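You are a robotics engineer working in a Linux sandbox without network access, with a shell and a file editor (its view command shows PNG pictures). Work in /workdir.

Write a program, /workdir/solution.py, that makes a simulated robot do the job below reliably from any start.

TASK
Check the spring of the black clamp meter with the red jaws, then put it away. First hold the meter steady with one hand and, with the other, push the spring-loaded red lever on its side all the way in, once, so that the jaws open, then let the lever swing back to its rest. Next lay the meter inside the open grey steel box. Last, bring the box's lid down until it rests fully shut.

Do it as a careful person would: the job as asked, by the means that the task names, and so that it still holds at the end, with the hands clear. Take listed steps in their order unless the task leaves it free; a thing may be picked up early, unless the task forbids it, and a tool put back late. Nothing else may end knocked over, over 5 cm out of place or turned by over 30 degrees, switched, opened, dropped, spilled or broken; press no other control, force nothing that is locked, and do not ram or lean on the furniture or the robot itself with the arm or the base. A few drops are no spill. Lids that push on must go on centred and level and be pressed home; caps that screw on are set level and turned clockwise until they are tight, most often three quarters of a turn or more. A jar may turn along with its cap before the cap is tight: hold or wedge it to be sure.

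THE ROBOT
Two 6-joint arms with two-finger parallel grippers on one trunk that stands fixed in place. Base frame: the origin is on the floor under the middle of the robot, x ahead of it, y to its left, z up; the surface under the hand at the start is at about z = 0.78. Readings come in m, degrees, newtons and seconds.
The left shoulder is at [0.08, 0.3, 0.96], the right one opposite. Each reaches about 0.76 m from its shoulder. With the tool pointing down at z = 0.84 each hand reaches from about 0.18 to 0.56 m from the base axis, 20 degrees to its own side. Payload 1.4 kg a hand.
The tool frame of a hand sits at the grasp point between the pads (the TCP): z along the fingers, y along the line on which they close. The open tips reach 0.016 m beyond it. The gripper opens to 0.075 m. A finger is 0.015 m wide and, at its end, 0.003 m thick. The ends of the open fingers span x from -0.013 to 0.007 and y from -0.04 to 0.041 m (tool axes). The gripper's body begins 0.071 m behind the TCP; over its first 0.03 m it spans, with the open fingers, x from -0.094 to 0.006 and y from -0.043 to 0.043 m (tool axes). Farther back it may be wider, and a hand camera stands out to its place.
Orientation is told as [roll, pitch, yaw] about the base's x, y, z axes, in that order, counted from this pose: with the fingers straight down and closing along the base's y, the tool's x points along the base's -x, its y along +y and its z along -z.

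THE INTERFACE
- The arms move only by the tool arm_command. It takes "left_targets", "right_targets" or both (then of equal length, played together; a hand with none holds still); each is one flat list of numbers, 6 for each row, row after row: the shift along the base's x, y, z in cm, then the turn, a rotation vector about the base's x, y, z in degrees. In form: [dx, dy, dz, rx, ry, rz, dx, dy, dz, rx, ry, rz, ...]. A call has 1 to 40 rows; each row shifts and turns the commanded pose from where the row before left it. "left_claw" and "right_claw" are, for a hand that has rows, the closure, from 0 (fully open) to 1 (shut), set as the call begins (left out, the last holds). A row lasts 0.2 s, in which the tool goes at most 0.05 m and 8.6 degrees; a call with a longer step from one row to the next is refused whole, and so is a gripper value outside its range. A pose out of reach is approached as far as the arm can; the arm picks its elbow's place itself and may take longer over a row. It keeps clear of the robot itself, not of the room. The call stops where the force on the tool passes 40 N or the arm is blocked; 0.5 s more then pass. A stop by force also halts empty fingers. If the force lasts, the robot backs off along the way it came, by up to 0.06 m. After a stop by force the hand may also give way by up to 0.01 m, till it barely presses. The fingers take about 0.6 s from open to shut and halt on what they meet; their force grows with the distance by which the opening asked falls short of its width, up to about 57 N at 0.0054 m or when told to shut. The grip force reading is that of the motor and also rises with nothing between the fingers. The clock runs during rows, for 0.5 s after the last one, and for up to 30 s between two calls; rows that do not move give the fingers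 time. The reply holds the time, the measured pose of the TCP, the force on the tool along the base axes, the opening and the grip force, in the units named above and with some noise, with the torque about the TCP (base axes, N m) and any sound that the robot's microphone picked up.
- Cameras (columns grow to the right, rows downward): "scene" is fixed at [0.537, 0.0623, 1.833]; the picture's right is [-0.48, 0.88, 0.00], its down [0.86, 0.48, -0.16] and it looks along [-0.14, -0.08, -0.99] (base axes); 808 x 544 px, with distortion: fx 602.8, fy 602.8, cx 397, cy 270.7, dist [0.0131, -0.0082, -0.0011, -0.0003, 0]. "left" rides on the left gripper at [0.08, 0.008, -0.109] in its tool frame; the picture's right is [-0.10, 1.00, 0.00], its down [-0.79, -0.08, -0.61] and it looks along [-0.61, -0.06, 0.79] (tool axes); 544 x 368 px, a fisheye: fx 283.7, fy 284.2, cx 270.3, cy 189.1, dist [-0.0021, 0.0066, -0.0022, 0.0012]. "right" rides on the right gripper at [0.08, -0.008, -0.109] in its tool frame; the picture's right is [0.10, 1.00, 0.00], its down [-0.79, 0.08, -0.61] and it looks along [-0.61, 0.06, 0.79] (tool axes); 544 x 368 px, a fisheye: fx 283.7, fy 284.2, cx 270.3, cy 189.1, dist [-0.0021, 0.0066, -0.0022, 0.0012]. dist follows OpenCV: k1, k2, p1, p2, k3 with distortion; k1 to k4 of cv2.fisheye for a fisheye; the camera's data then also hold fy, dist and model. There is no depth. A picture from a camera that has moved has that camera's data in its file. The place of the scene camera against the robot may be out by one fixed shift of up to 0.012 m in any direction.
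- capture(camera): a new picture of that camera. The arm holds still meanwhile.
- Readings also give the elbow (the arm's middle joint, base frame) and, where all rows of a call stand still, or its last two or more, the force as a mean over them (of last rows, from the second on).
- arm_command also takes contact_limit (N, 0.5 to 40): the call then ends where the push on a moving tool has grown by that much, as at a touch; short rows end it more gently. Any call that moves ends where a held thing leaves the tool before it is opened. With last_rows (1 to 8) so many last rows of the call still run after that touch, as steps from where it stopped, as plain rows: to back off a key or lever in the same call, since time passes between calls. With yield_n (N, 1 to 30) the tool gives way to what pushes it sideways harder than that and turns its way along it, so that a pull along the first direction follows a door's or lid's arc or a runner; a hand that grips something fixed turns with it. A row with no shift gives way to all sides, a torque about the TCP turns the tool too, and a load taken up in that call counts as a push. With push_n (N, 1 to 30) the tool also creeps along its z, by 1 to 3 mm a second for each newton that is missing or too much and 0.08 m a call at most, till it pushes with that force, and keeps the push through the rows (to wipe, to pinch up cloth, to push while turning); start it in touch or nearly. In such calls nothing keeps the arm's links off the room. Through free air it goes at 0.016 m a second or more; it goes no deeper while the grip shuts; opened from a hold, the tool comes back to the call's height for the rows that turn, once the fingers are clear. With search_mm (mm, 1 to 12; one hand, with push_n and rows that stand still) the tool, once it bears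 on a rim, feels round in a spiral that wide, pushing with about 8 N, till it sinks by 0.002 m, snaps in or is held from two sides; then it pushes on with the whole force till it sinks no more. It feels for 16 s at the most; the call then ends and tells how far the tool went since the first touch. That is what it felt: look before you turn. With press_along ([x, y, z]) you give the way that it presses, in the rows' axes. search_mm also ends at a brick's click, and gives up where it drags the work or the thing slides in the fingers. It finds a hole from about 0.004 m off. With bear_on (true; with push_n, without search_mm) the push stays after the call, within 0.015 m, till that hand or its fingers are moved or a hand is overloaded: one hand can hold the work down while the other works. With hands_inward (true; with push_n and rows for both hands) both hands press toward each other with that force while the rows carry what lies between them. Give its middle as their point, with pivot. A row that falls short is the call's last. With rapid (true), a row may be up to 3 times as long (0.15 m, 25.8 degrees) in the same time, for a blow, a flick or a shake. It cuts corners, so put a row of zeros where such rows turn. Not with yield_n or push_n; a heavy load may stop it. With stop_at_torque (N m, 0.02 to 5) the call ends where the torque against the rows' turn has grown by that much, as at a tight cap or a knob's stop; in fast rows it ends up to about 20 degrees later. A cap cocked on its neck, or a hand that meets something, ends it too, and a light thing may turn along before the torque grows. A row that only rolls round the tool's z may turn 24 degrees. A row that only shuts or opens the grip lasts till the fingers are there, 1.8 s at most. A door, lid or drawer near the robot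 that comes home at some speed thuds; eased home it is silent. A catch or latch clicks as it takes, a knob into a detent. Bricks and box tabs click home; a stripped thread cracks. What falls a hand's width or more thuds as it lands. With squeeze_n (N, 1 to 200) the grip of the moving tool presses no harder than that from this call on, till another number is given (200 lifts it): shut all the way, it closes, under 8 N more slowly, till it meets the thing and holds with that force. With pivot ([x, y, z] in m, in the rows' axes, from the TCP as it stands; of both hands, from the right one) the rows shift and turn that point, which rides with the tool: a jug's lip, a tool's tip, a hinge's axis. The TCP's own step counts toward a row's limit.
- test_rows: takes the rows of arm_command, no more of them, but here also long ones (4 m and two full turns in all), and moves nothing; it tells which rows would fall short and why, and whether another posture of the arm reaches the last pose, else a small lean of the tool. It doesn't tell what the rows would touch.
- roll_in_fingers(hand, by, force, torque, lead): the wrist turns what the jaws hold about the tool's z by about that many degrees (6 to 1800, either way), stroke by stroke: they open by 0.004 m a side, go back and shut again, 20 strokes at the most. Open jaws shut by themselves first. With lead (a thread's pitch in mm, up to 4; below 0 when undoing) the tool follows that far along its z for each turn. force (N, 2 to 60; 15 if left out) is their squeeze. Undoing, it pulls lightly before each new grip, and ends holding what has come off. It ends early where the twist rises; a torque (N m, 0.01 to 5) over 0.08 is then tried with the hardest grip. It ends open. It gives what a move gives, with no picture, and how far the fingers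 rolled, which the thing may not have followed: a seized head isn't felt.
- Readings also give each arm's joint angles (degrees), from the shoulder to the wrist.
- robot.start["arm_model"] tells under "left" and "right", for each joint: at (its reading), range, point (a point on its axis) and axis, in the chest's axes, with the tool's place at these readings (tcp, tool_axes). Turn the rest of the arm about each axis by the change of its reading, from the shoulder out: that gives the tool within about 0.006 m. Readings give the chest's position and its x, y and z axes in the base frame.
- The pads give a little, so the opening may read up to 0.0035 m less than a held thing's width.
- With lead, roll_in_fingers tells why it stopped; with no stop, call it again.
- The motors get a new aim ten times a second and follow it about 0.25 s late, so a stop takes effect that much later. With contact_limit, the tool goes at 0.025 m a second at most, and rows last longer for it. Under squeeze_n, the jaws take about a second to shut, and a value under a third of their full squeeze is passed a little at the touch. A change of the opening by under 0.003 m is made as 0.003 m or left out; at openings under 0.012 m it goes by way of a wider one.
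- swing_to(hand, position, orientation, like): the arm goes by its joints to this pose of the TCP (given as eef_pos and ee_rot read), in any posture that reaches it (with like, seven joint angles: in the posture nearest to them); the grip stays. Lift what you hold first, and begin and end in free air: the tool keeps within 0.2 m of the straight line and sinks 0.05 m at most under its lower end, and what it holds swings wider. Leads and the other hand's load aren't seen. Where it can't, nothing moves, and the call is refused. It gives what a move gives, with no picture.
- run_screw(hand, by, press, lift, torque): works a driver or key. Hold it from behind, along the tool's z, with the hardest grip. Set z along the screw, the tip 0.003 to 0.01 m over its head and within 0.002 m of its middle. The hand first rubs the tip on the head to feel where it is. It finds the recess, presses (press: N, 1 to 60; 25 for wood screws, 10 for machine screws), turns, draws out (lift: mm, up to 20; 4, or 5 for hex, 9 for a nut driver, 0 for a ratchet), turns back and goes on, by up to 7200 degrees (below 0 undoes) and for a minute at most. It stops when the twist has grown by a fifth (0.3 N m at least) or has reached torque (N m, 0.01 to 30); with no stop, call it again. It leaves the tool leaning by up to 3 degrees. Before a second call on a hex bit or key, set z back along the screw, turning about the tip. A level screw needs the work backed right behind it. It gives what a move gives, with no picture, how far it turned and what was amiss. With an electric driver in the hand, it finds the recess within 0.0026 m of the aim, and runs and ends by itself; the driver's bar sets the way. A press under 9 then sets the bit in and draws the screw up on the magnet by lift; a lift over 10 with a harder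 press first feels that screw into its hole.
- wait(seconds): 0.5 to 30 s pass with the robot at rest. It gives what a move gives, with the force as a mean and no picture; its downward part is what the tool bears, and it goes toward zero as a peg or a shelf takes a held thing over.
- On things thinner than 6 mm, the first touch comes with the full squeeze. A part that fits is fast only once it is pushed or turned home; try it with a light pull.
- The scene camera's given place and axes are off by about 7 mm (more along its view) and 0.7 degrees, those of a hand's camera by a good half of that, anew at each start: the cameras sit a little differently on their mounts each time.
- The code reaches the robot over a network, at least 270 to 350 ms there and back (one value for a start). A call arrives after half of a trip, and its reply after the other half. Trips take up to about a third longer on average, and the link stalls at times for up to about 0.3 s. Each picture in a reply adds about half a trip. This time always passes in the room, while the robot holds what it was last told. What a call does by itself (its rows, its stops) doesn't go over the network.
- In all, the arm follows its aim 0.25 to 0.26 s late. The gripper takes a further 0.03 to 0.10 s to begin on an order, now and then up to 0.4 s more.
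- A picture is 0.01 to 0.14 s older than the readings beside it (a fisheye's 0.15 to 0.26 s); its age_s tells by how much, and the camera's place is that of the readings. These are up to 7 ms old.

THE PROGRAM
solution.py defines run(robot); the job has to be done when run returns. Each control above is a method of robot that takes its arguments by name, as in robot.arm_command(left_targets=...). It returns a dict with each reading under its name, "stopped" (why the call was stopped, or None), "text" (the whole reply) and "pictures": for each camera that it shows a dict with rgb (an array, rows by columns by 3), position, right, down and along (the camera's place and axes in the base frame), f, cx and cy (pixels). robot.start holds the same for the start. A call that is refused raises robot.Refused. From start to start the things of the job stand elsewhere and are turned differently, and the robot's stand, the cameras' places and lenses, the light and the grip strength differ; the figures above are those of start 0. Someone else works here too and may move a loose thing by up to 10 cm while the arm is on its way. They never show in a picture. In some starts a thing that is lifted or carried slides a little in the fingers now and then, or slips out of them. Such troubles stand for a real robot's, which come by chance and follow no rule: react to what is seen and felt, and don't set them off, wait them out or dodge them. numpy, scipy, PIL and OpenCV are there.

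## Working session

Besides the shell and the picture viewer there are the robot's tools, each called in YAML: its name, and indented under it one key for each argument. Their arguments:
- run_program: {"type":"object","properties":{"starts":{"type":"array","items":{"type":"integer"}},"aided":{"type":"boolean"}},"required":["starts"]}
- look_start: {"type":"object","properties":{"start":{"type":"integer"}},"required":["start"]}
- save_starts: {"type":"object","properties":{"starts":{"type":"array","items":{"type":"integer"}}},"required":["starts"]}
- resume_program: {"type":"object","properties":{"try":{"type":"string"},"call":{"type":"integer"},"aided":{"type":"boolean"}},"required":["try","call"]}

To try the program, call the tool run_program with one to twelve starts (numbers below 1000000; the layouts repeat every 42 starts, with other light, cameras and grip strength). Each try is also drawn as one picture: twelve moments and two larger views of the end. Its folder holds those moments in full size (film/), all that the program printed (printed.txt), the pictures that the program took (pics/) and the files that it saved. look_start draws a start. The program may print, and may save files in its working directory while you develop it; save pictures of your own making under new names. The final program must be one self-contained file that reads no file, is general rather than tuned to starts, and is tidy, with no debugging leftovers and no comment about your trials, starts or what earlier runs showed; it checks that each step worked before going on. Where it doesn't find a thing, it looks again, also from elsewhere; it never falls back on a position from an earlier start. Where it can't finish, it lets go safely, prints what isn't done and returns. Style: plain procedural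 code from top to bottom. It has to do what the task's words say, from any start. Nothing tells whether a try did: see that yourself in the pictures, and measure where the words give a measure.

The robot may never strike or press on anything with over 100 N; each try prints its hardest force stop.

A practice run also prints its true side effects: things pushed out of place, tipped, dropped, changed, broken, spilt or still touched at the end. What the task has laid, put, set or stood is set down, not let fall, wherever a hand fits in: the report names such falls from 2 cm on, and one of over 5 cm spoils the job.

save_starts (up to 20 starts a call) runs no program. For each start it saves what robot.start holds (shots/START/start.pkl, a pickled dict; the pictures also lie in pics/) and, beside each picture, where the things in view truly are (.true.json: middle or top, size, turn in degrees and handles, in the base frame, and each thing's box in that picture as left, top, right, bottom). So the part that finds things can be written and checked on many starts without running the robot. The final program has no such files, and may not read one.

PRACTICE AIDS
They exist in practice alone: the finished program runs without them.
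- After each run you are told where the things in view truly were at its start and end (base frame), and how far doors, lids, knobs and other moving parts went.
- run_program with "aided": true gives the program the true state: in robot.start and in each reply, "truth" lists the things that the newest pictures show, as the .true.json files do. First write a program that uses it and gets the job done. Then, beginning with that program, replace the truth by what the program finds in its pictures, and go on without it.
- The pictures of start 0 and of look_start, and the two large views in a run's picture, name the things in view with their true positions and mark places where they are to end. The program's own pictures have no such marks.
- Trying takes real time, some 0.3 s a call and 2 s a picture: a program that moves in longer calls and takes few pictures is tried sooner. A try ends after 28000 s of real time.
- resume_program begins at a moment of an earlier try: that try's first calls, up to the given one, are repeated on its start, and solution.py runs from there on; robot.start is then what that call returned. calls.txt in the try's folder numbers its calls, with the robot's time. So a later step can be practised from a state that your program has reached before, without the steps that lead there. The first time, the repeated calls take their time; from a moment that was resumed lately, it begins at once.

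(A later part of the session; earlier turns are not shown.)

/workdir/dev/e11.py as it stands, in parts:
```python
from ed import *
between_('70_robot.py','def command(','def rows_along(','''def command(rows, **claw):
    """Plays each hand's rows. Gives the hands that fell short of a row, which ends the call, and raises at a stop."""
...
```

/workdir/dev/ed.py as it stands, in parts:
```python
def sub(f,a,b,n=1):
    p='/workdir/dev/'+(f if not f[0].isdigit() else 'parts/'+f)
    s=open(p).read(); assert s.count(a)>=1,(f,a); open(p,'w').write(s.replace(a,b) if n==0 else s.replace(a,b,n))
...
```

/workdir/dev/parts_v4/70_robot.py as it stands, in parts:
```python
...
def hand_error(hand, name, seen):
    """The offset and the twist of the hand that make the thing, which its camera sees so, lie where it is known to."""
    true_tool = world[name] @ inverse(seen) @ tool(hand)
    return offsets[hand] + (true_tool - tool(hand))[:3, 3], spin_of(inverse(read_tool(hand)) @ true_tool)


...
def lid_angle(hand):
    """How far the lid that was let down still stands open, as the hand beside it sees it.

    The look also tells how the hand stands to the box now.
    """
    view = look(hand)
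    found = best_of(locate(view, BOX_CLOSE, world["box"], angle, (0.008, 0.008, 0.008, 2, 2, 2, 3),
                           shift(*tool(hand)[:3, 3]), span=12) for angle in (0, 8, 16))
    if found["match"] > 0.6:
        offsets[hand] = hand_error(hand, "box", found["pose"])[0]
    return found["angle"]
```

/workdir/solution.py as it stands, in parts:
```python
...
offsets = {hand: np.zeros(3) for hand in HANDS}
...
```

```bash
cd /workdir/dev; cat parts/10_geometry.py parts/20_arms.py; cat parts/40_vision.py
```

```text
"""Check the clamp meter's spring, lay the meter in the steel box and shut the lid."""
import re

import cv2
import numpy as np
from scipy.spatial.transform import Rotation

# ---------------------------------------------------------------- geometry
# A pose is a 4 x 4 matrix; most functions here also take stacks of poses.

UP = np.array([0.0, 0.0, 1.0])
TABLE = 0.78


def pose(R=np.eye(3), p=(0, 0, 0)):
    R, p = np.asarray(R, float), np.asarray(p, float)
    T = np.zeros(np.broadcast_shapes(R.shape[:-2], p.shape[:-1]) + (4, 4))
    T[..., :3, :3], T[..., :3, 3], T[..., 3, 3] = R, p, 1
    return T


def vector(x, y, z):
    return np.stack(np.broadcast_arrays(x, y, z), -1).astype(float)


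def shift(x, y, z):
    return pose(p=vector(x, y, z))


def spin(x, y, z):
    """The turn by a rotation vector in degrees."""
    v = vector(x, y, z)
    R = Rotation.from_rotvec(v.reshape(-1, 3), degrees=True).as_matrix()
    return pose(R.reshape(v.shape[:-1] + (3, 3)))


def spin_of(T):
    return Rotation.from_matrix(T[..., :3, :3]).as_rotvec(degrees=True)


def inverse(T):
    R = np.swapaxes(T[..., :3, :3], -1, -2)
    return pose(R, -(R @ T[..., :3, 3:])[..., 0])


def place(T, points):
    """Rows of points, carried by the pose."""
    return np.asarray(points, float) @ np.swapaxes(T[..., :3, :3], -1, -2) + T[..., None, :3, 3]


def unit(v):
    return v / (np.linalg.norm(v, axis=-1, keepdims=True) + 1e-12)


def yaw_of(T):
    return np.degrees(np.arctan2(T[1, 0], T[0, 0]))


def tilt_of(T):
    return np.degrees(np.arccos(np.clip(T[2, 2], -1, 1)))


def levelled(T, z):
    return shift(T[0, 3], T[1, 3], z) @ spin(0, 0, yaw_of(T))


def apart(A, B):
    """Distance and angle between two poses."""
    return np.linalg.norm((A - B)[..., :3, 3], axis=-1), np.linalg.norm(spin_of(inverse(A) @ B), axis=-1)


def near(A, B, distance, angle):
    distances, angles = apart(A, B)
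    return (distances < distance) & (angles < angle)


def line(A, B, step=0.02, turn=6.0):
    """Poses on the straight way from A (left out) to B."""
    distance, angle = apart(A, B)
    n = int(np.ceil(max(distance / step, angle / turn, 1e-6)))
    s = np.arange(1, n + 1)[:, None] / n
    turns = spin(*(s * spin_of(B @ inverse(A))).T)
    return pose(turns[:, :3, :3] @ A[:3, :3], A[:3, 3] + s * (B[:3, 3] - A[:3, 3]))


def grid(*axes):
    return [a.ravel() for a in np.meshgrid(*axes, indexing="ij")]


DOWN = spin(0, 180, 0)

# ---------------------------------------------------------------- the arms

HANDS = ("left", "right")
SIDE = {"left": 1.0, "right": -1.0}
OTHER = {"left": "right", "right": "left"}
UPPER_ARM, FOREARM, FOREARM_BEND = 0.264, 0.2522, 13.76
WRIST, HAND_LENGTH, HAND_OFFSET = 0.074, 0.1663, 0.044
OPEN, TIP = 0.075, 0.016
# The elbow is kept bent: a nearly straight arm reads forces that are not there.
JOINT_LOW = np.array([-120.0, -75, 38, -88, 2, -118])
JOINT_HIGH = np.array([120.0, 118, 170, 88, 178, 118])
JOINT_STIFFNESS = np.array([1.45, 1.3, 1.5, 0.23, 0.26, 0.24])  # N m for each degree
# Places are given as the scene camera sees them. Each arm lies off its readings by a shift that its camera shows.
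offsets = {hand: np.zeros(3) for hand in HANDS}


def arm_root(hand):
    return np.array([0.06, 0.3 * SIDE[hand], 0.96]) + offsets[hand]


def arm_plane(hand, azimuth):
    out = vector(np.cos(azimuth), np.sin(azimuth), 0)
    return arm_root(hand) + 0.02 * out, out, np.cross(UP, out)


def joints_for(hand, T):
    """The six joint angles that put the tool at T; a pose out of reach gives a straight elbow."""
    s, x, z = SIDE[hand], T[..., :3, 0], T[..., :3, 2]
    wrist = T[..., :3, 3] - HAND_LENGTH * z - HAND_OFFSET * x
    azimuth = np.arctan2(wrist[..., 1] - arm_root(hand)[1], wrist[..., 0] - arm_root(hand)[0])
    shoulder, out, left = arm_plane(hand, azimuth)
    swing = np.arcsin(np.clip(np.sum(z * left, -1), -1, 1))
    dip = np.arctan2(np.sum(z * out, -1), z[..., 2]) % (2 * np.pi) - np.pi / 2
    a = np.sum((wrist - shoulder) * out, -1) - WRIST * np.cos(dip)
    b = (wrist - shoulder)[..., 2] + WRIST * np.sin(dip)
    bend = np.arccos(np.clip((a * a + b * b - UPPER_ARM ** 2 - FOREARM ** 2) / (2 * UPPER_ARM * FOREARM), -1, 1))
    lean = np.arctan2(a, b) - np.arctan2(FOREARM * np.sin(bend), UPPER_ARM + FOREARM * np.cos(bend))
    below = -np.sin(dip)[..., None] * out - np.cos(dip)[..., None] * UP
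    roll = np.arctan2(np.sum(np.cross(below, x) * z, -1), np.sum(below * x, -1))
    q = np.degrees(np.stack([-s * azimuth, lean, bend, dip - lean - bend, s * swing, -s * roll], -1))
    return q + [0, 0, FOREARM_BEND, 90 - FOREARM_BEND, 90, 0]


def joint_room(q):
    return np.minimum(q - JOINT_LOW, JOINT_HIGH - q).min(-1)


def arm_at(hand, q):
    """The tool's pose for these joint angles, and balls (x, y, z, radius) that fill the arm."""
    s = SIDE[hand]
    angle = np.radians(q - np.array([0, 0, FOREARM_BEND, 90 - FOREARM_BEND, 90, 0]))[..., None]
    lean, fore, dip = (angle[..., 1:k, :].sum(-2) for k in (2, 3, 4))
    swing, roll = s * angle[..., 4, :], -s * angle[..., 5, :]
    shoulder, out, left = arm_plane(hand, -s * angle[..., 0, 0])
    elbow = shoulder + UPPER_ARM * (np.sin(lean) * out + np.cos(lean) * UP)
    fore_end = elbow + FOREARM * (np.sin(fore) * out + np.cos(fore) * UP)
    ahead, below = np.cos(dip) * out - np.sin(dip) * UP, -np.sin(dip) * out - np.cos(dip) * UP
    wrist = fore_end + WRIST * ahead
    z = np.cos(swing) * ahead + np.sin(swing) * left
    x = np.cos(roll) * below + np.sin(roll) * np.cross(z, below)
    T = pose(np.stack([x, np.cross(z, x), z], -1), wrist + HAND_LENGTH * z + HAND_OFFSET * x)
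    centres = [shoulder + k * (elbow - shoulder) for k in np.linspace(0.3, 1, 5)]
    centres += [elbow + k * (fore_end - elbow) for k in np.linspace(0.17, 1, 6)]
    centres += [wrist - 0.035 * ahead - 0.03 * below, wrist - 0.035 * below, wrist - 0.068 * below]
    centres = np.stack(centres, -2)
    radii = np.broadcast_to([0.045] * 11 + [0.037] * 3, centres.shape[:-1])
    return T, np.concatenate([centres, radii[..., None]], -1)


def strain(hand, T, force, point):
    """By how many degrees the soft joints must aim beyond T, for the hand to press with this force at this point."""
    carried = arm_at(hand, joints_for(hand, T)[..., None, :] + 0.01 * np.eye(7, 6))[0] @ inverse(T)[..., None, :, :]
    points = place(carried, point[..., None, None, :])[..., 0, :]
    levers = (points[..., :6, :] - points[..., 6:, :]) / np.radians(0.01)
    return np.sum(levers * force[..., None, :], -1) / JOINT_STIFFNESS


def finger_balls(gap):
    """Balls that fill the two wedge-shaped fingers, in the tool's frame."""
    balls = []
    for z, back, thick in [(0.0145, -0.007, 0.003), (0.007, -0.014, 0.005), (0, -0.021, 0.006),
                           (-0.009, -0.029, 0.009), (-0.019, -0.038, 0.013), (-0.031, -0.052, 0.018),
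                           (-0.044, -0.075, 0.025), (-0.057, -0.096, 0.031)]:
        r = thick / 2
        for x in np.linspace(back + r, 0.007 - r, 2 + int((0.007 - back - thick) / max(thick, 0.012))):
            balls += [(x, side * (gap / 2 + r), z, r) for side in (-1, 1)]
    return np.array(balls)


PALM_BALLS = np.array([(x, y, -0.077, 0.013) for x in np.linspace(-0.084, -0.004, 5)
                       for y in np.linspace(-0.034, 0.034, 4)]
                      + [(-0.044, 0, z, 0.032) for z in (-0.11, -0.138, -0.166)] + [(-0.08, 0, -0.096, 0.02)])
CAMERA_BALLS = np.array([(x, 0, -0.117, 0.009) for x in np.linspace(-0.005, 0.06, 6)] + [(0.087, 0, -0.117, 0.024)])


def hand_balls(gap):
    return np.vstack([finger_balls(gap), PALM_BALLS, CAMERA_BALLS])


def place_balls(T, balls):
    centres = place(T, balls[:, :3])
    return np.concatenate([centres, np.broadcast_to(balls[:, 3:], centres.shape[:-1] + (1,))], -1)


def body_balls(hand, q, tool_balls):
    T, arm = arm_at(hand, q)
    return np.concatenate([place_balls(T, tool_balls), arm], -2)


# ---------------------------------------------------------------- vision

FAR = 5.0


def make_view(picture, camera, robot_balls):
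    """A picture with its camera's pose, its colour maps and, for each pixel, how far off the robot shows in it."""
    view = dict(picture, camera=camera)
    rgb = cv2.GaussianBlur(picture["rgb"].astype(np.float32), (0, 0), 0.7)
    light = rgb.mean(2)
    reach = np.full(light.shape, FAR, np.float32)
    balls = place_balls(inverse(camera), robot_balls)
    balls = balls[balls[:, 2] > 0.02, None]
    across, turn = unit(np.cross(balls[..., :3], (0.6, 0.8, 0))), np.linspace(0, 2 * np.pi, 13)[:-1, None]
    rings = np.cos(turn) * across + np.sin(turn) * np.cross(unit(balls[..., :3]), across)
    rings, distances = project(view, balls[..., :3] + balls[..., 3:] * rings), np.linalg.norm(balls[:, 0, :3], axis=1)
    for k in np.argsort(-distances):
        cv2.fillConvexPoly(reach, np.round(rings[k]).astype(np.int32), float(distances[k]))
    reach[:2], reach[-2:], reach[:, :2], reach[:, -2:] = 0, 0, 0, 0
    r, g, b = np.moveaxis(np.log(cv2.GaussianBlur(rgb, (0, 0), 0.6) + 6), 2, 0)
    warm, hue = r - b, r + b - 2 * g
    wood = (reach == FAR) & (light > 60) & (light < 235) & (warm > 0.14) & (warm < 0.65) & (abs(hue + 0.14) < 0.16)
    level, warmth, tint = 130.0, 0.38, -0.13
    if wood.mean() > 0.02:
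        level, warmth, tint = np.percentile(light[wood], 65), np.percentile(warm[wood], 60), np.median(hue[wood])
    off_steel = np.hypot(warm - warmth + 0.32, 0.5 * (hue - tint - 0.11))
    view["reach"], view["wood"] = reach, wood.astype(np.float32)
    view["maps"] = np.stack([np.clip((r - g - (warmth + tint) / 2 - 0.1) / 0.7, 0, 1),
                             np.clip(light / level, 0, 1.5),
                             np.clip(1.6 - 1.6 * light / level, 0, 1.6),
                             np.clip(1.15 - off_steel / 0.25, 0, 1)], -1).astype(np.float32)
    return view


def project(view, points):
    """Pixels of points in the camera's frame."""
    k, (x, y, z) = view["dist"], np.moveaxis(points, -1, 0)
    if view["model"] == "fisheye":
        r = np.hypot(x, y) + 1e-12
        t = np.arctan2(r, z)
        t2 = np.minimum(t * t, 2.5)
        s = t * (1 + t2 * (k[0] + t2 * (k[1] + t2 * (k[2] + t2 * k[3])))) / r
        u, v = x * s, y * s
    else:
        x, y = x / np.maximum(z, 0.01), y / np.maximum(z, 0.01)
        r2 = np.minimum(x * x + y * y, 2.0)
        s = 1 + r2 * (k[0] + r2 * (k[1] + r2 * k[4]))
        u = x * s + 2 * k[2] * x * y + k[3] * (r2 + 2 * x * x)
        v = y * s + k[2] * (r2 + 2 * y * y) + 2 * k[3] * x * y
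    return np.stack([u * view["f"] + view["cx"], v * view["fy"] + view["cy"]], -1)


def sample(image, pixels):
    return cv2.remap(image, pixels.astype(np.float32), None, cv2.INTER_LINEAR)


def shows(view, pixels, distance=FAR - 1):
    """Whether the pixels are in the picture and clear of the robot up to that distance."""
    return cv2.remap(view["reach"], pixels.astype(np.float32), None, cv2.INTER_NEAREST) > distance


def crosses(origin, rays, low, high):
    """Where rays from the origin enter a block, in lengths of each ray; infinite where they miss it."""
    rays = np.where(abs(rays) < 1e-9, 1e-9, rays)
    a, b = (np.array(low) - origin) / rays, (np.array(high) - origin) / rays
    enter, leave = np.minimum(a, b).max(-1), np.maximum(a, b).min(-1)
    return np.where((enter < leave) & (leave > 0), enter, np.inf)


def outline(view, model, T, angle):
    """The model's visible edges: points in its frame, which move, colours, normals in the picture, free distance.

    A dark or grey edge does not show against the robot either.
    """
    edges = np.vstack([model["edges"]] * 2)
    sign = np.repeat([1, -1], len(model["edges"]))[:, None]
    moves, colour, seen = edges[:, 14] > 0, edges[:, 13].astype(int), inverse(view["camera"]) @ T
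    eyes = inverse(seen)[:3, 3], inverse(seen @ hinged(model, angle))[:3, 3]
    across = np.cross(edges[:, 3:6], unit(edges[:, :3] - np.where(moves[:, None], eyes[1], eyes[0])))
    outward = sign * unit(across)
    points = edges[:, :3] + edges[:, 12:13] * outward
    keep = (np.sum(outward * edges[:, 6:9], 1) >= 0) & (np.sum(outward * edges[:, 9:12], 1) >= 0)
    keep &= np.linalg.norm(across, axis=1) > 0.3
    beside = posed(model, points + 0.0015 * outward, moves, angle)
    for low, high, block_moves in model["blocks"]:
        local = place(hinged(model, -angle * block_moves), beside) - eyes[block_moves]
        entry = crosses(eyes[block_moves], local, np.add(low, 0.001), np.subtract(high, 0.001))
        keep &= np.where(colour == STEEL, np.isinf(entry) | (moves == block_moves), entry > 1)
    inside, ahead = (place(seen, posed(model, p, moves, angle)) for p in (points, points + 0.001 * edges[:, 3:6]))
    pixels = project(view, inside)
    normals = unit(project(view, ahead) - pixels)[:, ::-1] * [1, -1]
    normals *= np.sign(np.sum(normals * (project(view, place(seen, beside)) - pixels), 1))[:, None]
    distance = np.where(colour < DARK, np.linalg.norm(inside, axis=1), FAR - 1)
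    keep &= (inside[:, 2] > 0.02) & shows(view, pixels[None], distance)[0]
    return points[keep], moves[keep], colour[keep], normals[keep], distance[keep]


def posed(model, points, moves, angle):
    return np.where(moves[:, None], place(hinged(model, angle), points), points)


def contrast(step):
    """The step in each colour map from inside an edge to outside it, and the same for an edge of any colour."""
    return np.concatenate([step, np.maximum(step[..., [STEEL]], 1.3 * abs(step[..., [BRIGHT]]))], -1)


def find_edges(view, pixels, normals, colour, distance, span):
    """How far along its normal each edge lies in the picture, and how clear it is (0 to 1)."""
    steps = np.arange(-span - 2, span + 2.1, 0.5)
    across = pixels[:, None] + steps[:, None] * normals[:, None]
    sideways = normals[:, None, ::-1] * [1, -1]
    values = sum(sample(view["maps"], across + k * sideways) for k in (-1.2, 0, 1.2)) / 3
    free, steps, rows = shows(view, across, distance[:, None]), steps[3:-3], np.arange(len(pixels))
    drop = contrast(values[:, :-6] - values[:, 6:])[rows, :, colour] * (free[:, :-6] & free[:, 6:])
    peak = (drop[:, 1:-1] >= drop[:, :-2]) & (drop[:, 1:-1] > drop[:, 2:])
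    best = 1 + np.argmax(peak * drop[:, 1:-1] * np.exp(-0.5 * (steps[1:-1] / span) ** 2), 1)
    before, top, after = (drop[rows, best + k] for k in (-1, 0, 1))
    exact = np.clip((before - after) / np.minimum(2 * (before - 2 * top + after), -1e-6), -1, 1)
    return steps[best] + 0.5 * exact, np.clip((top - 0.08) / 0.22, 0, 1) * peak[rows, best - 1]


def moved(guess, x):
    """The guess's pose and hinge angle, changed by seven numbers that count in its spreads."""
    x = np.moveaxis(x * guess["spread"], -1, 0)
    change = guess["pivot"] @ shift(*x[:3]) @ spin(*x[3:6]) @ inverse(guess["pivot"])
    return change @ guess["pose"], guess["angle"] + x[6]


def fit(view, model, guess, x, spans):
    """Moves the model until its outline lies on the picture's edges, searching ever nearer to it."""
    def pixels_at(x):
        T, angle = moved(guess, x)
        return project(view, place(inverse(view["camera"]) @ T, posed(model, points, moves, angle)))

    match, moves = np.zeros(0), np.zeros(0, bool)
    for span in spans:
        points, moves, colour, normals, distance = outline(view, model, *moved(guess, x))
        if len(points) < 12:
            match = np.zeros(len(points))
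            break
        pixels = pixels_at(x)
        offset, clear = find_edges(view, pixels, normals, colour, distance, span)
        J = np.stack([np.sum((pixels_at(x + 0.01 * e) - pixels) * normals, 1) / 0.01 for e in np.eye(7)], 1)
        step, noise = np.zeros(7), 1.5 + span / 2
        for scale in (1, 0.6, 0.4, 0.3, 0.3):
            weight = clear / (1 + ((offset - J @ step) / (scale * span)) ** 2) ** 2 / noise ** 2
            step = np.linalg.solve(J.T @ (weight[:, None] * J) + np.eye(7), J.T @ (weight * offset) - x)
        x, match = x + step, clear * (abs(offset - J @ step) < 1.5)
    T, angle = moved(guess, x)
    return {"pose": T, "angle": angle, "points": len(match), "match": match.sum() / max(len(match), 1),
            "moving": match[moves].sum(), "score": match.sum() - 0.3 * len(match) - x @ x}


def locate(view, model, T, angle, spread, pivot=None, span=10):
    """The best fit of the model near the pose T and the hinge angle.

    spread tells how far they may be out: x, y, z and three turns in the pivot's frame, and the hinge angle.
    """
    guess = {"pose": T, "angle": angle, "spread": np.array(spread), "pivot": T if pivot is None else pivot}
    trials = np.random.default_rng(0).normal(0, 1.2, (3000, 7)) * [1, 1, 1, 1, 1, 1, 0]
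    trials[0] = 0
    points, moves, colour, normals, distance = outline(view, model, T, angle)
    best = []
    if len(points) >= 12:
        seen = inverse(view["camera"]) @ moved(guess, trials)[0]
        pixels = project(view, place(seen, posed(model, points, moves, angle)))
        maps, each = cv2.GaussianBlur(view["maps"], (0, 0), span / 3), np.arange(len(points))
        step = contrast(sample(maps, pixels - span / 2 * normals) - sample(maps, pixels + span / 2 * normals))
        best = np.argsort(-np.sum(np.clip(step[:, each, colour], -0.1, 0.4) * shows(view, pixels, distance), 1))[:3]
    spans = [s for s in (12, 8, 5, 3, 2, 2) if s <= span]
    return max((fit(view, model, guess, trials[k], spans) for k in [0, *best]), key=lambda found: found["score"])


def top_view(view, T, half, cell):
    """The colour maps laid on the x-y plane of T, and where that plane can be seen."""
    x, y = np.meshgrid(*(cell * np.arange(-round(h / cell), round(h / cell) + 1) for h in half))
    points = place(inverse(view["camera"]) @ T, vector(x, y, 0))
    pixels = project(view, points)
    return sample(view["maps"], pixels), shows(view, pixels) & (points[..., 2] > 0.02), x, y


def bench_edge(view):
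    """How far ahead of the robot the wooden top begins."""
    x, y = np.meshgrid(np.arange(0.18, 0.54, 0.004), np.arange(-0.6, 0.6, 0.004))
    pixels = project(view, place(inverse(view["camera"]), vector(x, y, TABLE)))
    seen = shows(view, pixels)
    share = np.sum(sample(view["wood"] * view["maps"][..., BRIGHT], pixels) * seen, 0) / np.maximum(seen.sum(0), 1)
    return x[0, 7 + np.argmax(np.convolve(share, np.repeat([1, -1], 7), "valid"))]


def best_matches(maps, patterns, x, y, T):
    """The poses on the plane of T at which the patterns, each given with its yaw, score highest; no two alike."""
    hits, poses = [], []
    for yaw, pattern in patterns:
        score = sum(cv2.filter2D(m.astype(np.float32), -1, p.astype(np.float32), borderType=cv2.BORDER_CONSTANT)
                    for m, p in zip(maps, pattern))
        for _ in range(2):
            at = np.unravel_index(np.argmax(score), score.shape)
            hits.append((score[at], x[at], y[at], yaw))
            score[np.hypot(x - x[at], y - y[at]) < 0.06] = -np.inf
    for _, u, v, yaw in sorted(hits, reverse=True):
        found = T @ shift(u, v, 0) @ spin(0, 0, yaw)
        if len(poses) < 6 and not any(near(found, other, 0.04, 25) for other in poses):
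            poses.append(found)
    return poses


def meter_pattern(yaw, cell):
    """What the meter looks like from above: weights for the red map and for the dark one."""
    x, y = np.meshgrid(*[cell * np.arange(-round(0.105 / cell), round(0.105 / cell) + 1)] * 2)
    p = place(spin(0, 0, -yaw), vector(x, y, 0))[..., :2]
    body, dial = (np.max(np.maximum(np.array(low[:2]) - p, p - high[:2]), -1) for low, high in (METER_BODY, METER_DIAL))
    rods = METER["edges"][METER["edges"][:, 13] == RED, :2]
    rod = np.linalg.norm(p[..., None, :] - rods, axis=-1).min(-1)
    around = (np.minimum(body, rod - 0.005) < 0.014) & (body > 0.004) & (rod > 0.009)
    red, black, white = (rod < 0.0055) & (body > 0), (body < 0) & (dial > 0.002), dial < -0.002
    return (1.5 * red / red.sum() - around / around.sum() - black / black.sum(),
            black / black.sum() - 0.5 * white / white.sum() - 0.5 * around / around.sum())


def search_meter(view, T, half, yaws):
    """Looks for the meter on the plane of T, within half a window's width and length of it."""
    cell = 0.003
    maps, seen, x, y = top_view(view, T @ shift(0, 0, 0.008), np.add(half, 0.09), cell)
    dark = np.clip(2.5 * maps[..., DARK] - 1.9, 0, 1)
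    patterns = ((yaw, meter_pattern(yaw, cell)) for yaw in yaws)
    return best_matches([maps[..., RED] * seen, (dark - 0.4) * seen], patterns, x, y, T)


def box_pattern(view, T, yaw, angle, cell):
    """The box's silhouette on the plane of T, as the camera would see it there, with a rim round it."""
    n = round(0.3 / cell)
    eye, shape = (inverse(T) @ view["camera"])[:3, 3], np.zeros((2 * n + 1, 2 * n + 1), np.uint8)
    for low, high, moves in BOX["blocks"]:
        at = shift(0, 0, TABLE - T[2, 3]) @ spin(0, 0, yaw) @ hinged(BOX, angle * moves)
        rays = place(at, vector(*grid(*zip(np.maximum(low, (-1, -1, 0.045)), high)))) - eye
        flat = eye[:2] - rays[:, :2] * eye[2] / rays[:, 2:]
        cv2.fillConvexPoly(shape, cv2.convexHull(np.round(flat / cell + n).astype(np.int32)), 1)
    rim = cv2.dilate(shape, np.ones((7, 7), np.uint8)) - shape
    return [(shape - 1.0 * rim) * cell ** 2 / 0.042]


def search_box(view, T, half, angle):
    cell = 0.005
    T = levelled(T, TABLE + 0.05)
    maps, seen, x, y = top_view(view, T, np.add(half, 0.22), cell)
    steel = maps[..., STEEL] * np.clip(5 * maps[..., BRIGHT] - 1.25, 0, 1) * (maps[..., BRIGHT] < 1.45)
    dim = maps[..., STEEL] * (maps[..., BRIGHT] < 0.45)
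    patterns = ((yaw, box_pattern(view, T, yaw, angle, cell)) for yaw in range(0, 360, 5))
    found = best_matches([np.maximum(2 * steel - 1, 0.8 * dim - 1) * seen], patterns, x, y, T)
    return [levelled(T, TABLE) for T in found]
```

```bash
cd /workdir/dev; cat parts/50_clearance.py parts/60_meter_plans.py; cat build.py ed.py
```

```text
# ---------------------------------------------------------------- keeping clear
# What the program knows of the bench: the poses of the meter and the box, the lid's angle, the bench's near edge.

world = {"meter": None, "box": None, "lid": LID_OPEN, "lid moved": False, "edge": 0.33}

METER_BALLS = np.array([(x, y, 0, 0.015) for x in np.linspace(-0.0735, 0.0145, 5) for y in (-0.0155, 0.0155)]
                       + [(x, side * y, 0, 0.007) for x, y, _ in JAW[1:] for side in (-1, 1)]
                       + [(*point, LEVER_RADIUS) for point in LEVER[1:]])
LID_HANDLE = (-0.05, -0.008, 0.078), (0.05, 0.008, 0.099)


def stand_blocks():
    """Blocks (pose, low corner, high corner) for the robot's plate and mast."""
    stand = shift(*np.mean(list(offsets.values()), 0) * [1, 1, 0])
    return [(stand, (-0.08, -0.43, 0.5), (0.16, 0.43, 0.88)), (stand, (-0.08, -0.03, 0.5), (-0.02, 0.03, 2))]


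def room_blocks():
    """The robot's stand and the things along the back of the bench."""
    back = shift(world["edge"], 0, TABLE)
    return stand_blocks() + [(back, (0.325, -0.7, 0), (1, -0.1, 0.06)), (back, (0.36, 0.28, 0), (1, 0.8, 0.1)),
                             (back, (0.43, -1, 0), (1, 1, 0.25))]


def wall_blocks():
    (x, y, z), inner = BOX_BASE[1], np.subtract(BOX_BASE[1], 0.004)
    return [(world["box"] @ spin(0, 0, turn), low, (x, y, z))
            for turn in (0, 180) for low in ((inner[0], -y, 0), (-x, inner[1], 0))]


def lid_blocks(angle):
    return [(world["box"] @ hinged(BOX, angle), *block) for block in (BOX_LID, LID_HANDLE)]


def open_box_blocks():
    return room_blocks() + wall_blocks() + lid_blocks(world["lid"])


def obstacles(with_meter):
    """All that an arm has to go round."""
    blocks = room_blocks()
    if world["box"] is not None:
        blocks += [(world["box"], *BOX_BASE)] + lid_blocks(world["lid"]) + lid_blocks(0) * world["lid moved"]
    if with_meter and world["meter"] is not None:
        blocks += [(world["meter"], *METER_BODY), (world["meter"], (-0.015, -0.048, -0.015), (0.087, 0.032, 0.006))]
    return blocks


def clearance(balls, blocks):
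    """The least distance from each set of balls to the blocks."""
    balls = balls.astype(np.float32)
    least = np.full(balls.shape[:-1], 1, np.float32)
    for T, low, high in blocks:
        into = inverse(T @ shift(*np.add(low, high) / 2)).astype(np.float32)
        x, y, z = (abs(balls[..., :3] @ into[k, :3] + into[k, 3]) - np.float32(high[k] - low[k]) / 2 for k in range(3))
        outside = np.sqrt(np.maximum(x, 0) ** 2 + np.maximum(y, 0) ** 2 + np.maximum(z, 0) ** 2)
        least = np.minimum(least, outside + np.minimum(np.maximum(np.maximum(x, y), z), 0))
    return (least - balls[..., 3]).min(-1)


def between(a, b):
    """The least distance between two sets of balls."""
    a, b = a.astype(np.float32), b.astype(np.float32)
    squares = (np.sum(a[..., :3] ** 2, -1)[..., None] + np.sum(b[..., :3] ** 2, -1)[..., None, :]
               - 2 * a[..., :3] @ np.swapaxes(b[..., :3], -1, -2))
    return (np.sqrt(np.maximum(squares, 0)) - a[..., 3:] - b[..., None, :, 3]).min((-1, -2))


def lowest(balls):
    return (balls[..., 2] - balls[..., 3]).min(-1)


def want(value, least, enough):
    """A cost: none from enough on, growing to 1 at least, and infinite short of that."""
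    short = (enough - value) / (enough - least)
    return np.where(short > 1, np.inf, np.maximum(short, 0) ** 2)


def reach_cost(hand, T, tool_balls, blocks, least=0.005, enough=0.05):
    """How badly each pose of the tool suits the arm's joints and the room round it."""
    q = joints_for(hand, T)
    cost = want(np.minimum(joint_room(q + [0, 0, 4, 0, 0, 0]), q[..., 2] - JOINT_LOW[2] + 3), 3, 15)
    good = np.isfinite(cost)
    balls = body_balls(hand, q[good], tool_balls)
    gap = clearance(balls, blocks)
    cost[good] += (2 * want(gap, least, enough) + 4 * want(gap, least, least + 0.008)
                   + want(lowest(balls[..., -14 - len(CAMERA_BALLS):, :]) - TABLE, 0.012, 0.03))
    return cost


def way_out(hand, start, tool_balls, blocks, other_arm):
    """The end of the straight move from start that gains room fastest."""
    ways = unit(vector(*grid(*[np.linspace(-1, 1, 7)] * 2, (0, 0.5, 1, 2))))
    ways = np.vstack([ways * 0.05, ways * 0.1])
    poses = shift(*np.moveaxis(ways[:, None] * np.linspace(0.1, 1, 10)[:, None], -1, 0)) @ start
    q = joints_for(hand, poses)
    balls = body_balls(hand, q, tool_balls)
    gap = np.minimum(clearance(balls, blocks), between(balls[..., ::2, :], other_arm))
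    cost = np.exp(-gap / 0.012) + np.exp((TABLE - lowest(balls)) / 0.02) + 0.02 * np.minimum(joint_room(q) - 2, 0) ** 2
    return poses[cost.sum(1).argmin(), -1]


def vantage(hand, mount, point, like, blocks):
    """A pose, near the joint angles like, from which the hand's camera looks down on the point; or None."""
    q = like + np.random.default_rng(0).normal(0, 1, (20000, 6)) * np.linspace(5, 50, 20000)[:, None]
    T = arm_at(hand, q)[0]
    sight = point - (T @ mount)[:, :3, 3]
    good = ((np.sum(unit(sight) * (T @ mount)[:, :3, 2], 1) > 0.9) & (unit(sight)[:, 2] < -0.55)
            & (abs(np.linalg.norm(sight, axis=1) - 0.33) < 0.1) & (joint_room(q) > 0))
    cost = reach_cost(hand, T[good], hand_balls(OPEN), blocks, 0.035, 0.06) + np.sum((q[good] - like) ** 2, 1) / 900
    return T[good][cost.argmin()] if np.isfinite(cost).any() else None


def route(hand, start, goal, tool_balls, blocks, other_arm, loaded):
    """Poses of the tool on a free way from start to goal, or None. A loaded hand stays low and level if it can."""
    def rate(knots, n):
        s = np.linspace(0, 1, n, endpoint=False)[:, None]
        legs = [knots[:, k, None] * (1 - s) + knots[:, k + 1, None] * s for k in range(4)]
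        poses, arm = arm_at(hand, np.concatenate(legs + [knots[:, 4:]], 1))
        balls = np.concatenate([place_balls(poses, tool_balls), arm], -2)
        height = lowest(balls) - TABLE
        gap = np.min([clearance(balls, blocks), height + 0.012, between(balls[..., ::2, :], other_arm) - 0.005,
                      between(balls[..., :len(tool_balls), :], np.r_[arm_root(hand), 0.07][None])], 0)
        least = np.minimum(0.012, gap[:, [0, -1]].min(1, keepdims=True) - 0.003)
        weight = 1 + 6 * (np.maximum(0.055 - gap, 0) / (0.055 - least)) ** 2 + 100 * (gap < least)
        weight += loaded * (25 * height + 20 * np.sum((poses[..., 2, :3] - goal[2, :3]) ** 2, -1))
        steps = np.linalg.norm(np.diff(place(poses, [NONE, (0.1, 0, -0.1), (-0.1, 0, -0.2)]), axis=1), axis=-1)
        return np.sum(steps.mean(-1) * weight[:, 1:], 1), (gap >= least).all(1), poses

    ends, chance, n = joints_for(hand, np.array([start, goal])), np.random.default_rng(0), 120
    along, turned = np.sort(chance.uniform(-0.15, 1.15, (2, n, 3)), -1).clip(0, 1)[..., None]
    detour = chance.normal(0, 1, (n, 3, 3)) * np.linspace(0, 0.12, n)[:, None, None]
    detour[..., 2] = 1.2 * abs(detour[..., 2])
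    vias = arm_at(hand, ends[0] + turned * (ends[1] - ends[0]))[0]
    vias[..., :3, 3] = start[:3, 3] + along * (goal[:3, 3] - start[:3, 3]) + detour
    vias = joints_for(hand, vias)
    for tries in range(14):
        knots = np.insert(np.tile(ends, (n, 1, 1)), [1, 1, 1], vias.clip(JOINT_LOW + 4, JOINT_HIGH - 4), 1)
        knots = knots[np.argsort(rate(knots, 7)[0])[:10]]
        cost, free, poses = rate(knots, 30)
        if free.any() and tries >= 2:
            return poses[np.where(free, cost, np.inf).argmin()]
        vias = np.tile(knots[np.argsort(cost)[:6], 1:4], (n // 6, 1, 1))
        vias[6:] += chance.normal(0, 1, vias[6:].shape) * chance.uniform(0, 9, (n - 6, 3, 1)) * [0.6, 1, 1, 1, 1, 1]
    return None


# ---------------------------------------------------------------- planning the work on the meter
# Grips and pushes are poses of the tool in the meter's frame. Where a hand cannot do the next step, the meter is
# first carried to a place on the bench where it can.

HELD_GAP, HOLD_FORCE, BENCH_FRICTION = 0.06, 10, 4
# The push goes by small steps up to a first force or bend of the arm. Then the lever is looked at after each of the
# higher forces; once it is nearly in, the next takes it to its stop.
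FIRST_FORCE, FIRST_BEND, PUSH_FORCES = 8, 0.04, (11, 14, 17, 20)
NEARLY_IN, FULLY_IN = 20, 23
HOVER, OVER_BENCH, OVER_BOX = 0.06, 0.022, 0.07
PUSH_START, PUSH_HOVER = shift(0.009, -0.028, 0), shift(0.009, -0.055, 0.05)
ROLLS = (0, -6, 6, -12, 12)


def grip_at(turn, pitch, front):
    """Fingers round the meter's body, their tips just off the bench, behind the lever by as much as front tells."""
    T = spin(0, 0, turn) @ DOWN @ spin(0, pitch, 0)
    balls = place_balls(T, finger_balls(OPEN))
    low = balls[balls[:, 2] < lowest(balls) + 0.022]
    return shift(front - (low[:, 0] + low[:, 3]).max(), 0, -0.0095 - lowest(balls)) @ T


def push_at(turn, lean, pitch):
    """Shut fingers whose straight edge holds the middle of the lever all the way in, and what speaks against them.

    The more they lean, the sooner their tip meets the meter's body under the lever.
    """
    T = spin(lean, 0, 0) @ spin(0, pitch, 0) @ spin(0, 0, turn) @ DOWN
    edge, corner, heel = place(T, [(0.0035, 0, 0.009), (0.007, 0, TIP), (-0.007, 0, TIP)])
    drop = max(corner[2] - heel[2], 0)
    depth = 0.009 - 0.00012 * lean - drop / 2
    T = shift(0.0002 * lean - 0.005 - edge[0], -0.037 - edge[1], -depth - corner[2]) @ T
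    balls = place_balls(T, finger_balls(0))
    backs, jaw = balls[finger_balls(0)[:, 2] < -0.012], place(hinged(METER, LEVER_TRAVEL), JAW * [1, -1, 1])
    room = (want(lowest(backs) - METER_BODY[0][2], 0.006, 0.014)
            + want(clearance(backs, [(np.eye(4), *METER_BODY)]), 0.003, 0.007)
            + want(between(balls, np.c_[jaw, [JAW_RADIUS] * len(jaw)]), 0.005, 0.012))
    return T, ((lean - 6) / 12) ** 2 + (pitch / 50) ** 2 + (drop / 0.005) ** 2 + room


GRIPS, GRIP_COSTS = map(np.array, zip(*[
    (grip_at(turn, pitch, front), (pitch / 40) ** 2 + cost)
    for turn, pitches, fronts in ((180, (-30, -15, 0, 15, 30), ((-0.032, 0), (-0.048, 0.3), (-0.064, 2))),
                                  (0, (-30, -15, 0, 15), ((-0.032, 0.3), (-0.048, 2))))
    for pitch in pitches for front, cost in fronts]))
PUSHES, PUSH_COSTS = map(np.array, zip(*[
    push_at(turn, lean, pitch)
    for turn in range(-165, 0, 30) for lean in (6, 14, 22, 30) for pitch in (-15, 0, 15, 30)]))
# Ways that have gone wrong, each as (where the thing lay, what kind of way, hand, number); they count as dearer.
mishaps = []


def worry(places, kind, count):
    """The added cost of each way of this kind (last index) with each hand (first index) at each of the places."""
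    cost = np.zeros((2, len(places), count))
    for at, what, hand, number in mishaps:
        if what == kind:
            cost[HANDS.index(hand), near(places, at, 0.035, 20), number] += 1.5
    return cost


def leaning(grip, roll):
    """The grip with the hand leaning to one side."""
    T = shift(*grip[:3, 3]) @ spin(roll, 0, 0) @ shift(*-grip[:3, 3]) @ grip
    upright, leant = lowest(place_balls(np.array([grip, T]), finger_balls(OPEN)))
    return shift(0, 0, upright - leant - 0.0002 * abs(roll)) @ T


def grip_costs(places, roll=0, up=HOVER, enough=0.05):
    """The cost of each grip (last index) with each hand (first index) on the meter at each of its places."""
    T = places[:, None] @ np.array([leaning(grip, roll) for grip in GRIPS])
    costs = [[reach_cost(hand, shift(0, 0, z) @ T, hand_balls(OPEN), open_box_blocks(), enough=enough)
              for z in (0, up)] for hand in HANDS]
    return np.max(costs, 1) + GRIP_COSTS + (roll / 7) ** 2 + worry(places, "grip", len(GRIPS))


def arms_apart(hand, q, other_q):
    """The least distance from either arm to the other arm and its hand."""
    tool_balls = np.vstack([PALM_BALLS[::3], CAMERA_BALLS[-1:]])
    a, b, n = body_balls(hand, q, tool_balls), body_balls(OTHER[hand], other_q, tool_balls), len(tool_balls)
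    return np.minimum(between(a[..., n:, :], b), between(a[..., :n, :], b[..., n:, :]))


def check_costs(places, grips):
    """The cost of holding the meter and pushing its lever, by place, holding hand, grip and push.

    The arms must have room both where they are and where they aim while they press.
    """
    gaps = between(place_balls(GRIPS, hand_balls(HELD_GAP))[:, None], place_balls(PUSHES, hand_balls(0)))
    pair = 2 * want(gaps, 0.01, 0.03) + PUSH_COSTS
    usable, blocks, way = np.isfinite(pair).any(0), obstacles(False), places[:, :3, 1]
    total, shunned = np.full((len(places), 2) + pair.shape, np.inf), worry(places, "push", len(PUSHES))
    for k, (holder, pusher) in enumerate(OTHER.items()):
        held = np.isfinite(grips[k]).any(1)
        push = np.full((len(places), len(PUSHES)), np.inf)
        push[np.ix_(held, usable)] = np.max(
            [reach_cost(pusher, places[held, None] @ stage @ PUSHES[usable], hand_balls(gap), blocks)
             for stage, gap in ((np.eye(4), 0), (PUSH_START, 0), (PUSH_HOVER, OPEN))], 0)
        i, p = np.nonzero(np.isfinite(push))
        T = places[i] @ PUSHES[p]
        q, per_newton = joints_for(pusher, T), strain(pusher, T, way[i], T[:, :3, 3])
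        bent = q + PUSH_FORCES[0] * per_newton
        lag = apart(arm_at(pusher, bent)[0], T)[0]
        push[i, p] += (want(joint_room(bent + [0, 0, 8, 0, 0, 0]), 0, 6) + 2 * want(bent[:, 2], 30, 75)
                       + (np.maximum(lag - 0.05, 0) / 0.015) ** 2 + shunned[k, i, p])
        cost = grips[k, i] + pair[:, p].T + push[i, p, None]
        j, g = np.nonzero(np.isfinite(cost))
        T = places[i[j]] @ GRIPS[g]
        holding = joints_for(holder, T)
        back = strain(holder, T, -HOLD_FORCE * UP - (PUSH_FORCES[0] - BENCH_FRICTION) * way[i[j]], T[:, :3, 3])
        standing = arms_apart(holder, holding, q[j])
        aiming = np.minimum(arms_apart(holder, holding + back, (q + PUSH_FORCES[1] * per_newton)[j]),
                            clearance(body_balls(holder, holding + back, PALM_BALLS), stand_blocks()))
        total[i[j], k, g, p[j]] = cost[j, g] + 3 * want(standing, 0.015, 0.05) + 3 * want(aiming, -0.005, 0.025)
    return total


def bench_places():
    """Places for the meter on the free bench, and what speaks against each."""
    x, y, yaw = grid(world["edge"] + np.arange(0.04, 0.23, 0.02), np.arange(-0.3, 0.31, 0.025), range(0, 360, 15))
    places = shift(x, y, METER_Z) @ spin(0, 0, yaw)
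    balls = place_balls(places, METER_BALLS)
    cost = (want(clearance(balls, obstacles(False)), 0.025, 0.06)
            + want(balls[:, :10, 0].min(1) - world["edge"], 0.02, 0.045))
    return places[np.isfinite(cost)], cost[np.isfinite(cost)]


def box_places():
    """Places for the meter in the box, and the cost of each grip with each hand there."""
    x, y, yaw, turn, roll = grid(np.arange(-0.03, 0.031, 0.015), np.arange(-0.03, 0.031, 0.015),
                                 np.arange(-30, 31, 10), (0, 180), (-16, -8, 0, 8, 16))
    places = (world["box"] @ shift(x, y, 0.019 + 0.022 * np.sin(np.radians(abs(roll))))
              @ spin(0, 0, yaw + turn) @ spin(roll, 0, 0))
    cost = 2 * want(clearance(place_balls(places, METER_BALLS), wall_blocks()), 0.008, 0.025) + (roll / 10) ** 2
    places, cost = places[np.isfinite(cost)], cost[np.isfinite(cost)]
    return places, grip_costs(places, up=OVER_BOX, enough=0.03) + cost[:, None]


def carry_costs(grips, ends):
    """The cost from each place on, if the meter is carried away from it and set down at one of the ends."""
    return 1.5 + (grips + ends.min(1, keepdims=True)).min((0, 2))


def by_stages(grips, wary, onward):
    """The cost from each place on, if the meter may first be carried to other places on the bench."""
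    for _ in range(2):
        onward = np.minimum(onward, carry_costs(grips, grips + (wary + onward)[:, None]))
    return onward


def next_step(checked):
    """The next thing to do with the meter, or None.

    It is either ("check", holding hand, grip's number, push's number) or ("carry", hand, grip's number, roll, place).
    """
    places, wary = bench_places()
    elsewhere = ~near(places, world["meter"], 0.02, 10)
    places, wary = np.concatenate([world["meter"][None], places[elsewhere]]), np.r_[np.inf, wary[elsewhere]]
    grips = grip_costs(places)
    inside, ends = box_places()
    onward = by_stages(grips, wary, carry_costs(grips, ends))
    if not checked:
        batches = np.array_split(np.arange(len(places)), 1 + len(places) // 100)
        check = np.concatenate([check_costs(places[batch], grips[:, batch]) for batch in batches])
        stay = 2 * check.min((1, 2, 3)) + np.minimum(onward, 20)
        onward = by_stages(grips, wary, stay)
        if np.isfinite(stay[0]) and stay[0] <= onward[0] + 1:
            k, g, p = np.unravel_index(check[0].argmin(), check[0].shape)
            return "check", HANDS[k], g, p
        inside, ends = inside[:0], ends[:, :0]
    far = 0.5 * np.linalg.norm(places[:, :2, 3] - places[0, :2, 3], axis=1)
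    takes = np.array([grip_costs(places[:1], roll) for roll in ROLLS])
    total = takes.min(0) + np.concatenate([ends, grips + (wary + onward + far)[:, None]], 1)
    if np.isinf(total.min()):
        return None
    k, i, g = np.unravel_index(total.argmin(), total.shape)
    return "carry", HANDS[k], g, ROLLS[takes[:, k, 0, g].argmin()], np.concatenate([inside, places])[i]


"""build.py [RUN:CALL] [extra files]: RUN:CALL embeds the program's state as it was before the next call"""
import glob,sys,pickle,base64
src=''.join(open(f).read() for f in sorted(glob.glob('/workdir/dev/parts/*.py')))
for f in sys.argv[1:]:
    if ':' in f:
        run,n=f.split(':');L=pickle.load(open(glob.glob(f'/workdir/runs/{run}*')[0]+'/log.pkl','rb'))
        e=[e for e in L if e['n']==int(n)+1][0]
        b=base64.b64encode(pickle.dumps((pickle.loads(e['world']),pickle.loads(e['hands']),e['shift'],e.get('done',{}),e['reading'] and {k:v for k,v in e['reading'].items() if k not in('pictures','truth','arm_model')}))).decode()
        src+=f'\nimport pickle,base64\ndef restore_state(robot):\n    w,h,s,d,r=pickle.loads(base64.b64decode({b!r}));world.update(w);done.update(d)\n    for k in h: hands[k].update(h[k])\n    link.update(robot=robot,reading=r);offsets.update(s)\n'
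    else: src+='\n'+open('/workdir/dev/'+f).read()
open('/workdir/solution.py','w').write(src.rstrip()+'\n')
compile(src,'solution.py','exec')
def sub(f,a,b,n=1):
    p='/workdir/dev/'+(f if not f[0].isdigit() else 'parts/'+f)
    s=open(p).read(); assert s.count(a)>=1,(f,a); open(p,'w').write(s.replace(a,b) if n==0 else s.replace(a,b,n))
def between_(f,a,b,new):
    p='/workdir/dev/'+(f if not f[0].isdigit() else 'parts/'+f)
    s=open(p).read(); i=s.index(a); j=len(s) if b is None else s.index(b,i); open(p,'w').write(s[:i]+new+s[j:])
```

```bash
cd /workdir/dev; cp -r parts parts_v5; python - <<'E'
from ed import *
sub('70_robot.py','''    """How far the lid that was let down still stands open, as the hand beside it sees it.
''','''    """How far the lid that was let down still stands open, as the hand beside it sees it; nan if that is unclear.
''')
sub('70_robot.py','''    if found["match"] > 0.6:
        offsets[hand] = hand_error(hand, "box", found["pose"])[0]
    return found["angle"]
''','''    if found["match"] < 0.55:
        return np.nan
    offsets[hand] = hand_error(hand, "box", found["pose"])[0]
    return found["angle"]
''')
E
python build.py debug.py; awk 'length>120' parts/*; cat debug.py | head -80; python -m pyflakes ../solution.py 2>&1 | head
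```

```text
# ================= development only
import pickle,warnings,time,traceback
warnings.simplefilter('ignore')
np.set_printoptions(precision=1,suppress=True,linewidth=200)
LOG=[];OUT=open('trace.txt','w')
def say(*a): print(*a,file=OUT,flush=True)
def _err(A,B): return np.round(np.r_[(A[:3,3]-B[:3,3])*1000,spin_of(A@inverse(B))],1)
TRUTH={}
def _truth(r):
    for t in r.get('truth',[]):
        if t['name']=='clamp meter': TRUTH['meter']=shift(*t['centre'])@spin(0,0,t['yaw']);TRUTH['tilt']=t.get('tilt')
        if t['name']=='cash box' and 'centre' in t: TRUTH['box']=shift(*t['centre'][:2],TABLE)@spin(0,0,t['yaw']);TRUTH['btilt']=t.get('tilt')
        if t['name']=='cash box lid': TRUTH['lid']=t['now']
        if t['name']=='clamp meter jaw lever': TRUTH['lever']=t['now']
def _p(T): return '(%d %d %d y%d)'%(*np.round(1000*T[:3,3]),round(yaw_of(T)))
class Spy:
    def __init__(s,robot): s.r=robot;s.start=robot.start;s.Refused=robot.Refused;s.n=0;_truth(robot.start)
    def __getattr__(s,name):
        def f(**kw):
            state={'world':pickle.dumps(world),'hands':pickle.dumps(hands),'done':dict(done),'shift':dict(offsets),'reading':link['reading']}
            r=getattr(s.r,name)(**kw);s.n+=1;_truth(r)
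            keep=dict(r,pictures={c:dict(p,rgb=cv2.imencode('.png',p['rgb'])[1]) for c,p in r.get('pictures',{}).items()})
            state['reading']={k:v for k,v in state['reading'].items() if k!='pictures'}
            LOG.append({'n':s.n,'name':name,'kw':kw,'reply':keep,'truth':dict(TRUTH),**state})
            extra=[l for l in r['text'].split('\n') if l and not any(l.startswith(k) for k in ('t:','left_','right_','chest','left joints','right joints','pic','['))]
            if name=='capture':
                say(s.n,'cap',kw['camera'],*(('lever',TRUTH.get('lever'),'lid',TRUTH.get('lid'),'M',_p(TRUTH['meter']),TRUTH['tilt'],'B',_p(TRUTH['box']),TRUTH['btilt']) if 'meter' in TRUTH and 'box' in TRUTH else ()))
            else:
                h='left' if 'left_targets' in kw else 'right'
                if 'left_targets' in kw and 'right_targets' in kw: h=min(HANDS,key=lambda k:r[k+'_finger_gap'])
                say(s.n,'t%.0f'%r['t'],h[0],len(kw.get(h+'_targets',[]))//6,r['stopped'] or '',np.array(r[h+'_eef_pos'])*1000,'F',np.array(r[h+'_force']),'gap %.1f'%(1000*r[h+'_finger_gap']),' '.join(extra)[:150])
            return r
        return f
_adopt=adopt
def adopt(hand,offset,twist):
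    _adopt(hand,offset,twist)
    say('  adopt',hand,'offset',1000*offset,'twist',twist,'mount %.2f'%hands[hand]['mount_match'])
_locate=locate
def locate(view,model,*a,**k):
    f=_locate(view,model,*a,**k)
    if LOG: LOG[-1].setdefault('fits',[]).append(('meter' if model is METER else 'box' if model is BOX or model is BOX_CLOSE else 'fingers',view['camera'],f))
    return f
_best_of=best_of
def _wrap(name,after):
    inner=globals()[name]
    def f(*a,**k):
        n=len(LOG)
        try: r=inner(*a,**k)
        except Setback as e:
            say('  !!',name,e);raise
        finally:
            for e in LOG[n:] if name in('spot','survey','check_load','lever_angle','lid_angle') else []:
                for kind in('meter','box'):
                    F=[x[2] for x in e.get('fits',[]) if x[0]==kind]
                    if F:
                        b=_best_of(F);say('  fit',e['n'],kind,'%.2f/%d a%.1f mv%d n%d'%(b['match'],b['points'],b['angle'],b['moving'],len(F)))
        if after: after(r,*a)
        return r
    globals()[name]=f
def _step(r,*a):
    if r is None: return say('== NONE')
    m='== check %s g%d p%d'%r[1:] if r[0]=='check' else '== carry %s g%d roll%d to %s%s'%(*r[1:4],_p(r[4]),' BOX' if in_box(r[4]) else '')
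    say(m,'from',_p(world['meter']))
_wrap('spot',None);_wrap('survey',lambda r,*a:say('  survey missing',r,'edge %.3f'%world['edge'],*[_p(world[k]) for k in('meter','box') if world[k] is not None]))
_wrap('check_load',lambda r,h:say('  load',_err(inverse(hands[h]['load']),np.eye(4))[:3],'tilt %.1f'%tilt_of(tool(h)@hands[h]['load'])))
_wrap('lever_angle',lambda r,h:say('  angle %.1f'%r,'true',TRUTH.get('lever'),'pusher at',(inverse(world['meter'])@tool(OTHER[h]))[:3,3]*1000))
_wrap('lid_angle',lambda r,h:say('  lidangle %.1f'%r,'true',TRUTH.get('lid'),'offset',1000*offsets[h]));_wrap('next_step',_step);_wrap('next_move',None);_wrap('stand_back',None)
_wrap('plan_lid',lambda r:say('== lid',r and (r[0],r[1],len(r[2]))))
_run=run
def run(robot):
    try: _run(Spy(robot))
    finally: pickle.dump(LOG,open('log.pkl','wb'))
python3.13: No module named pyflakes
```

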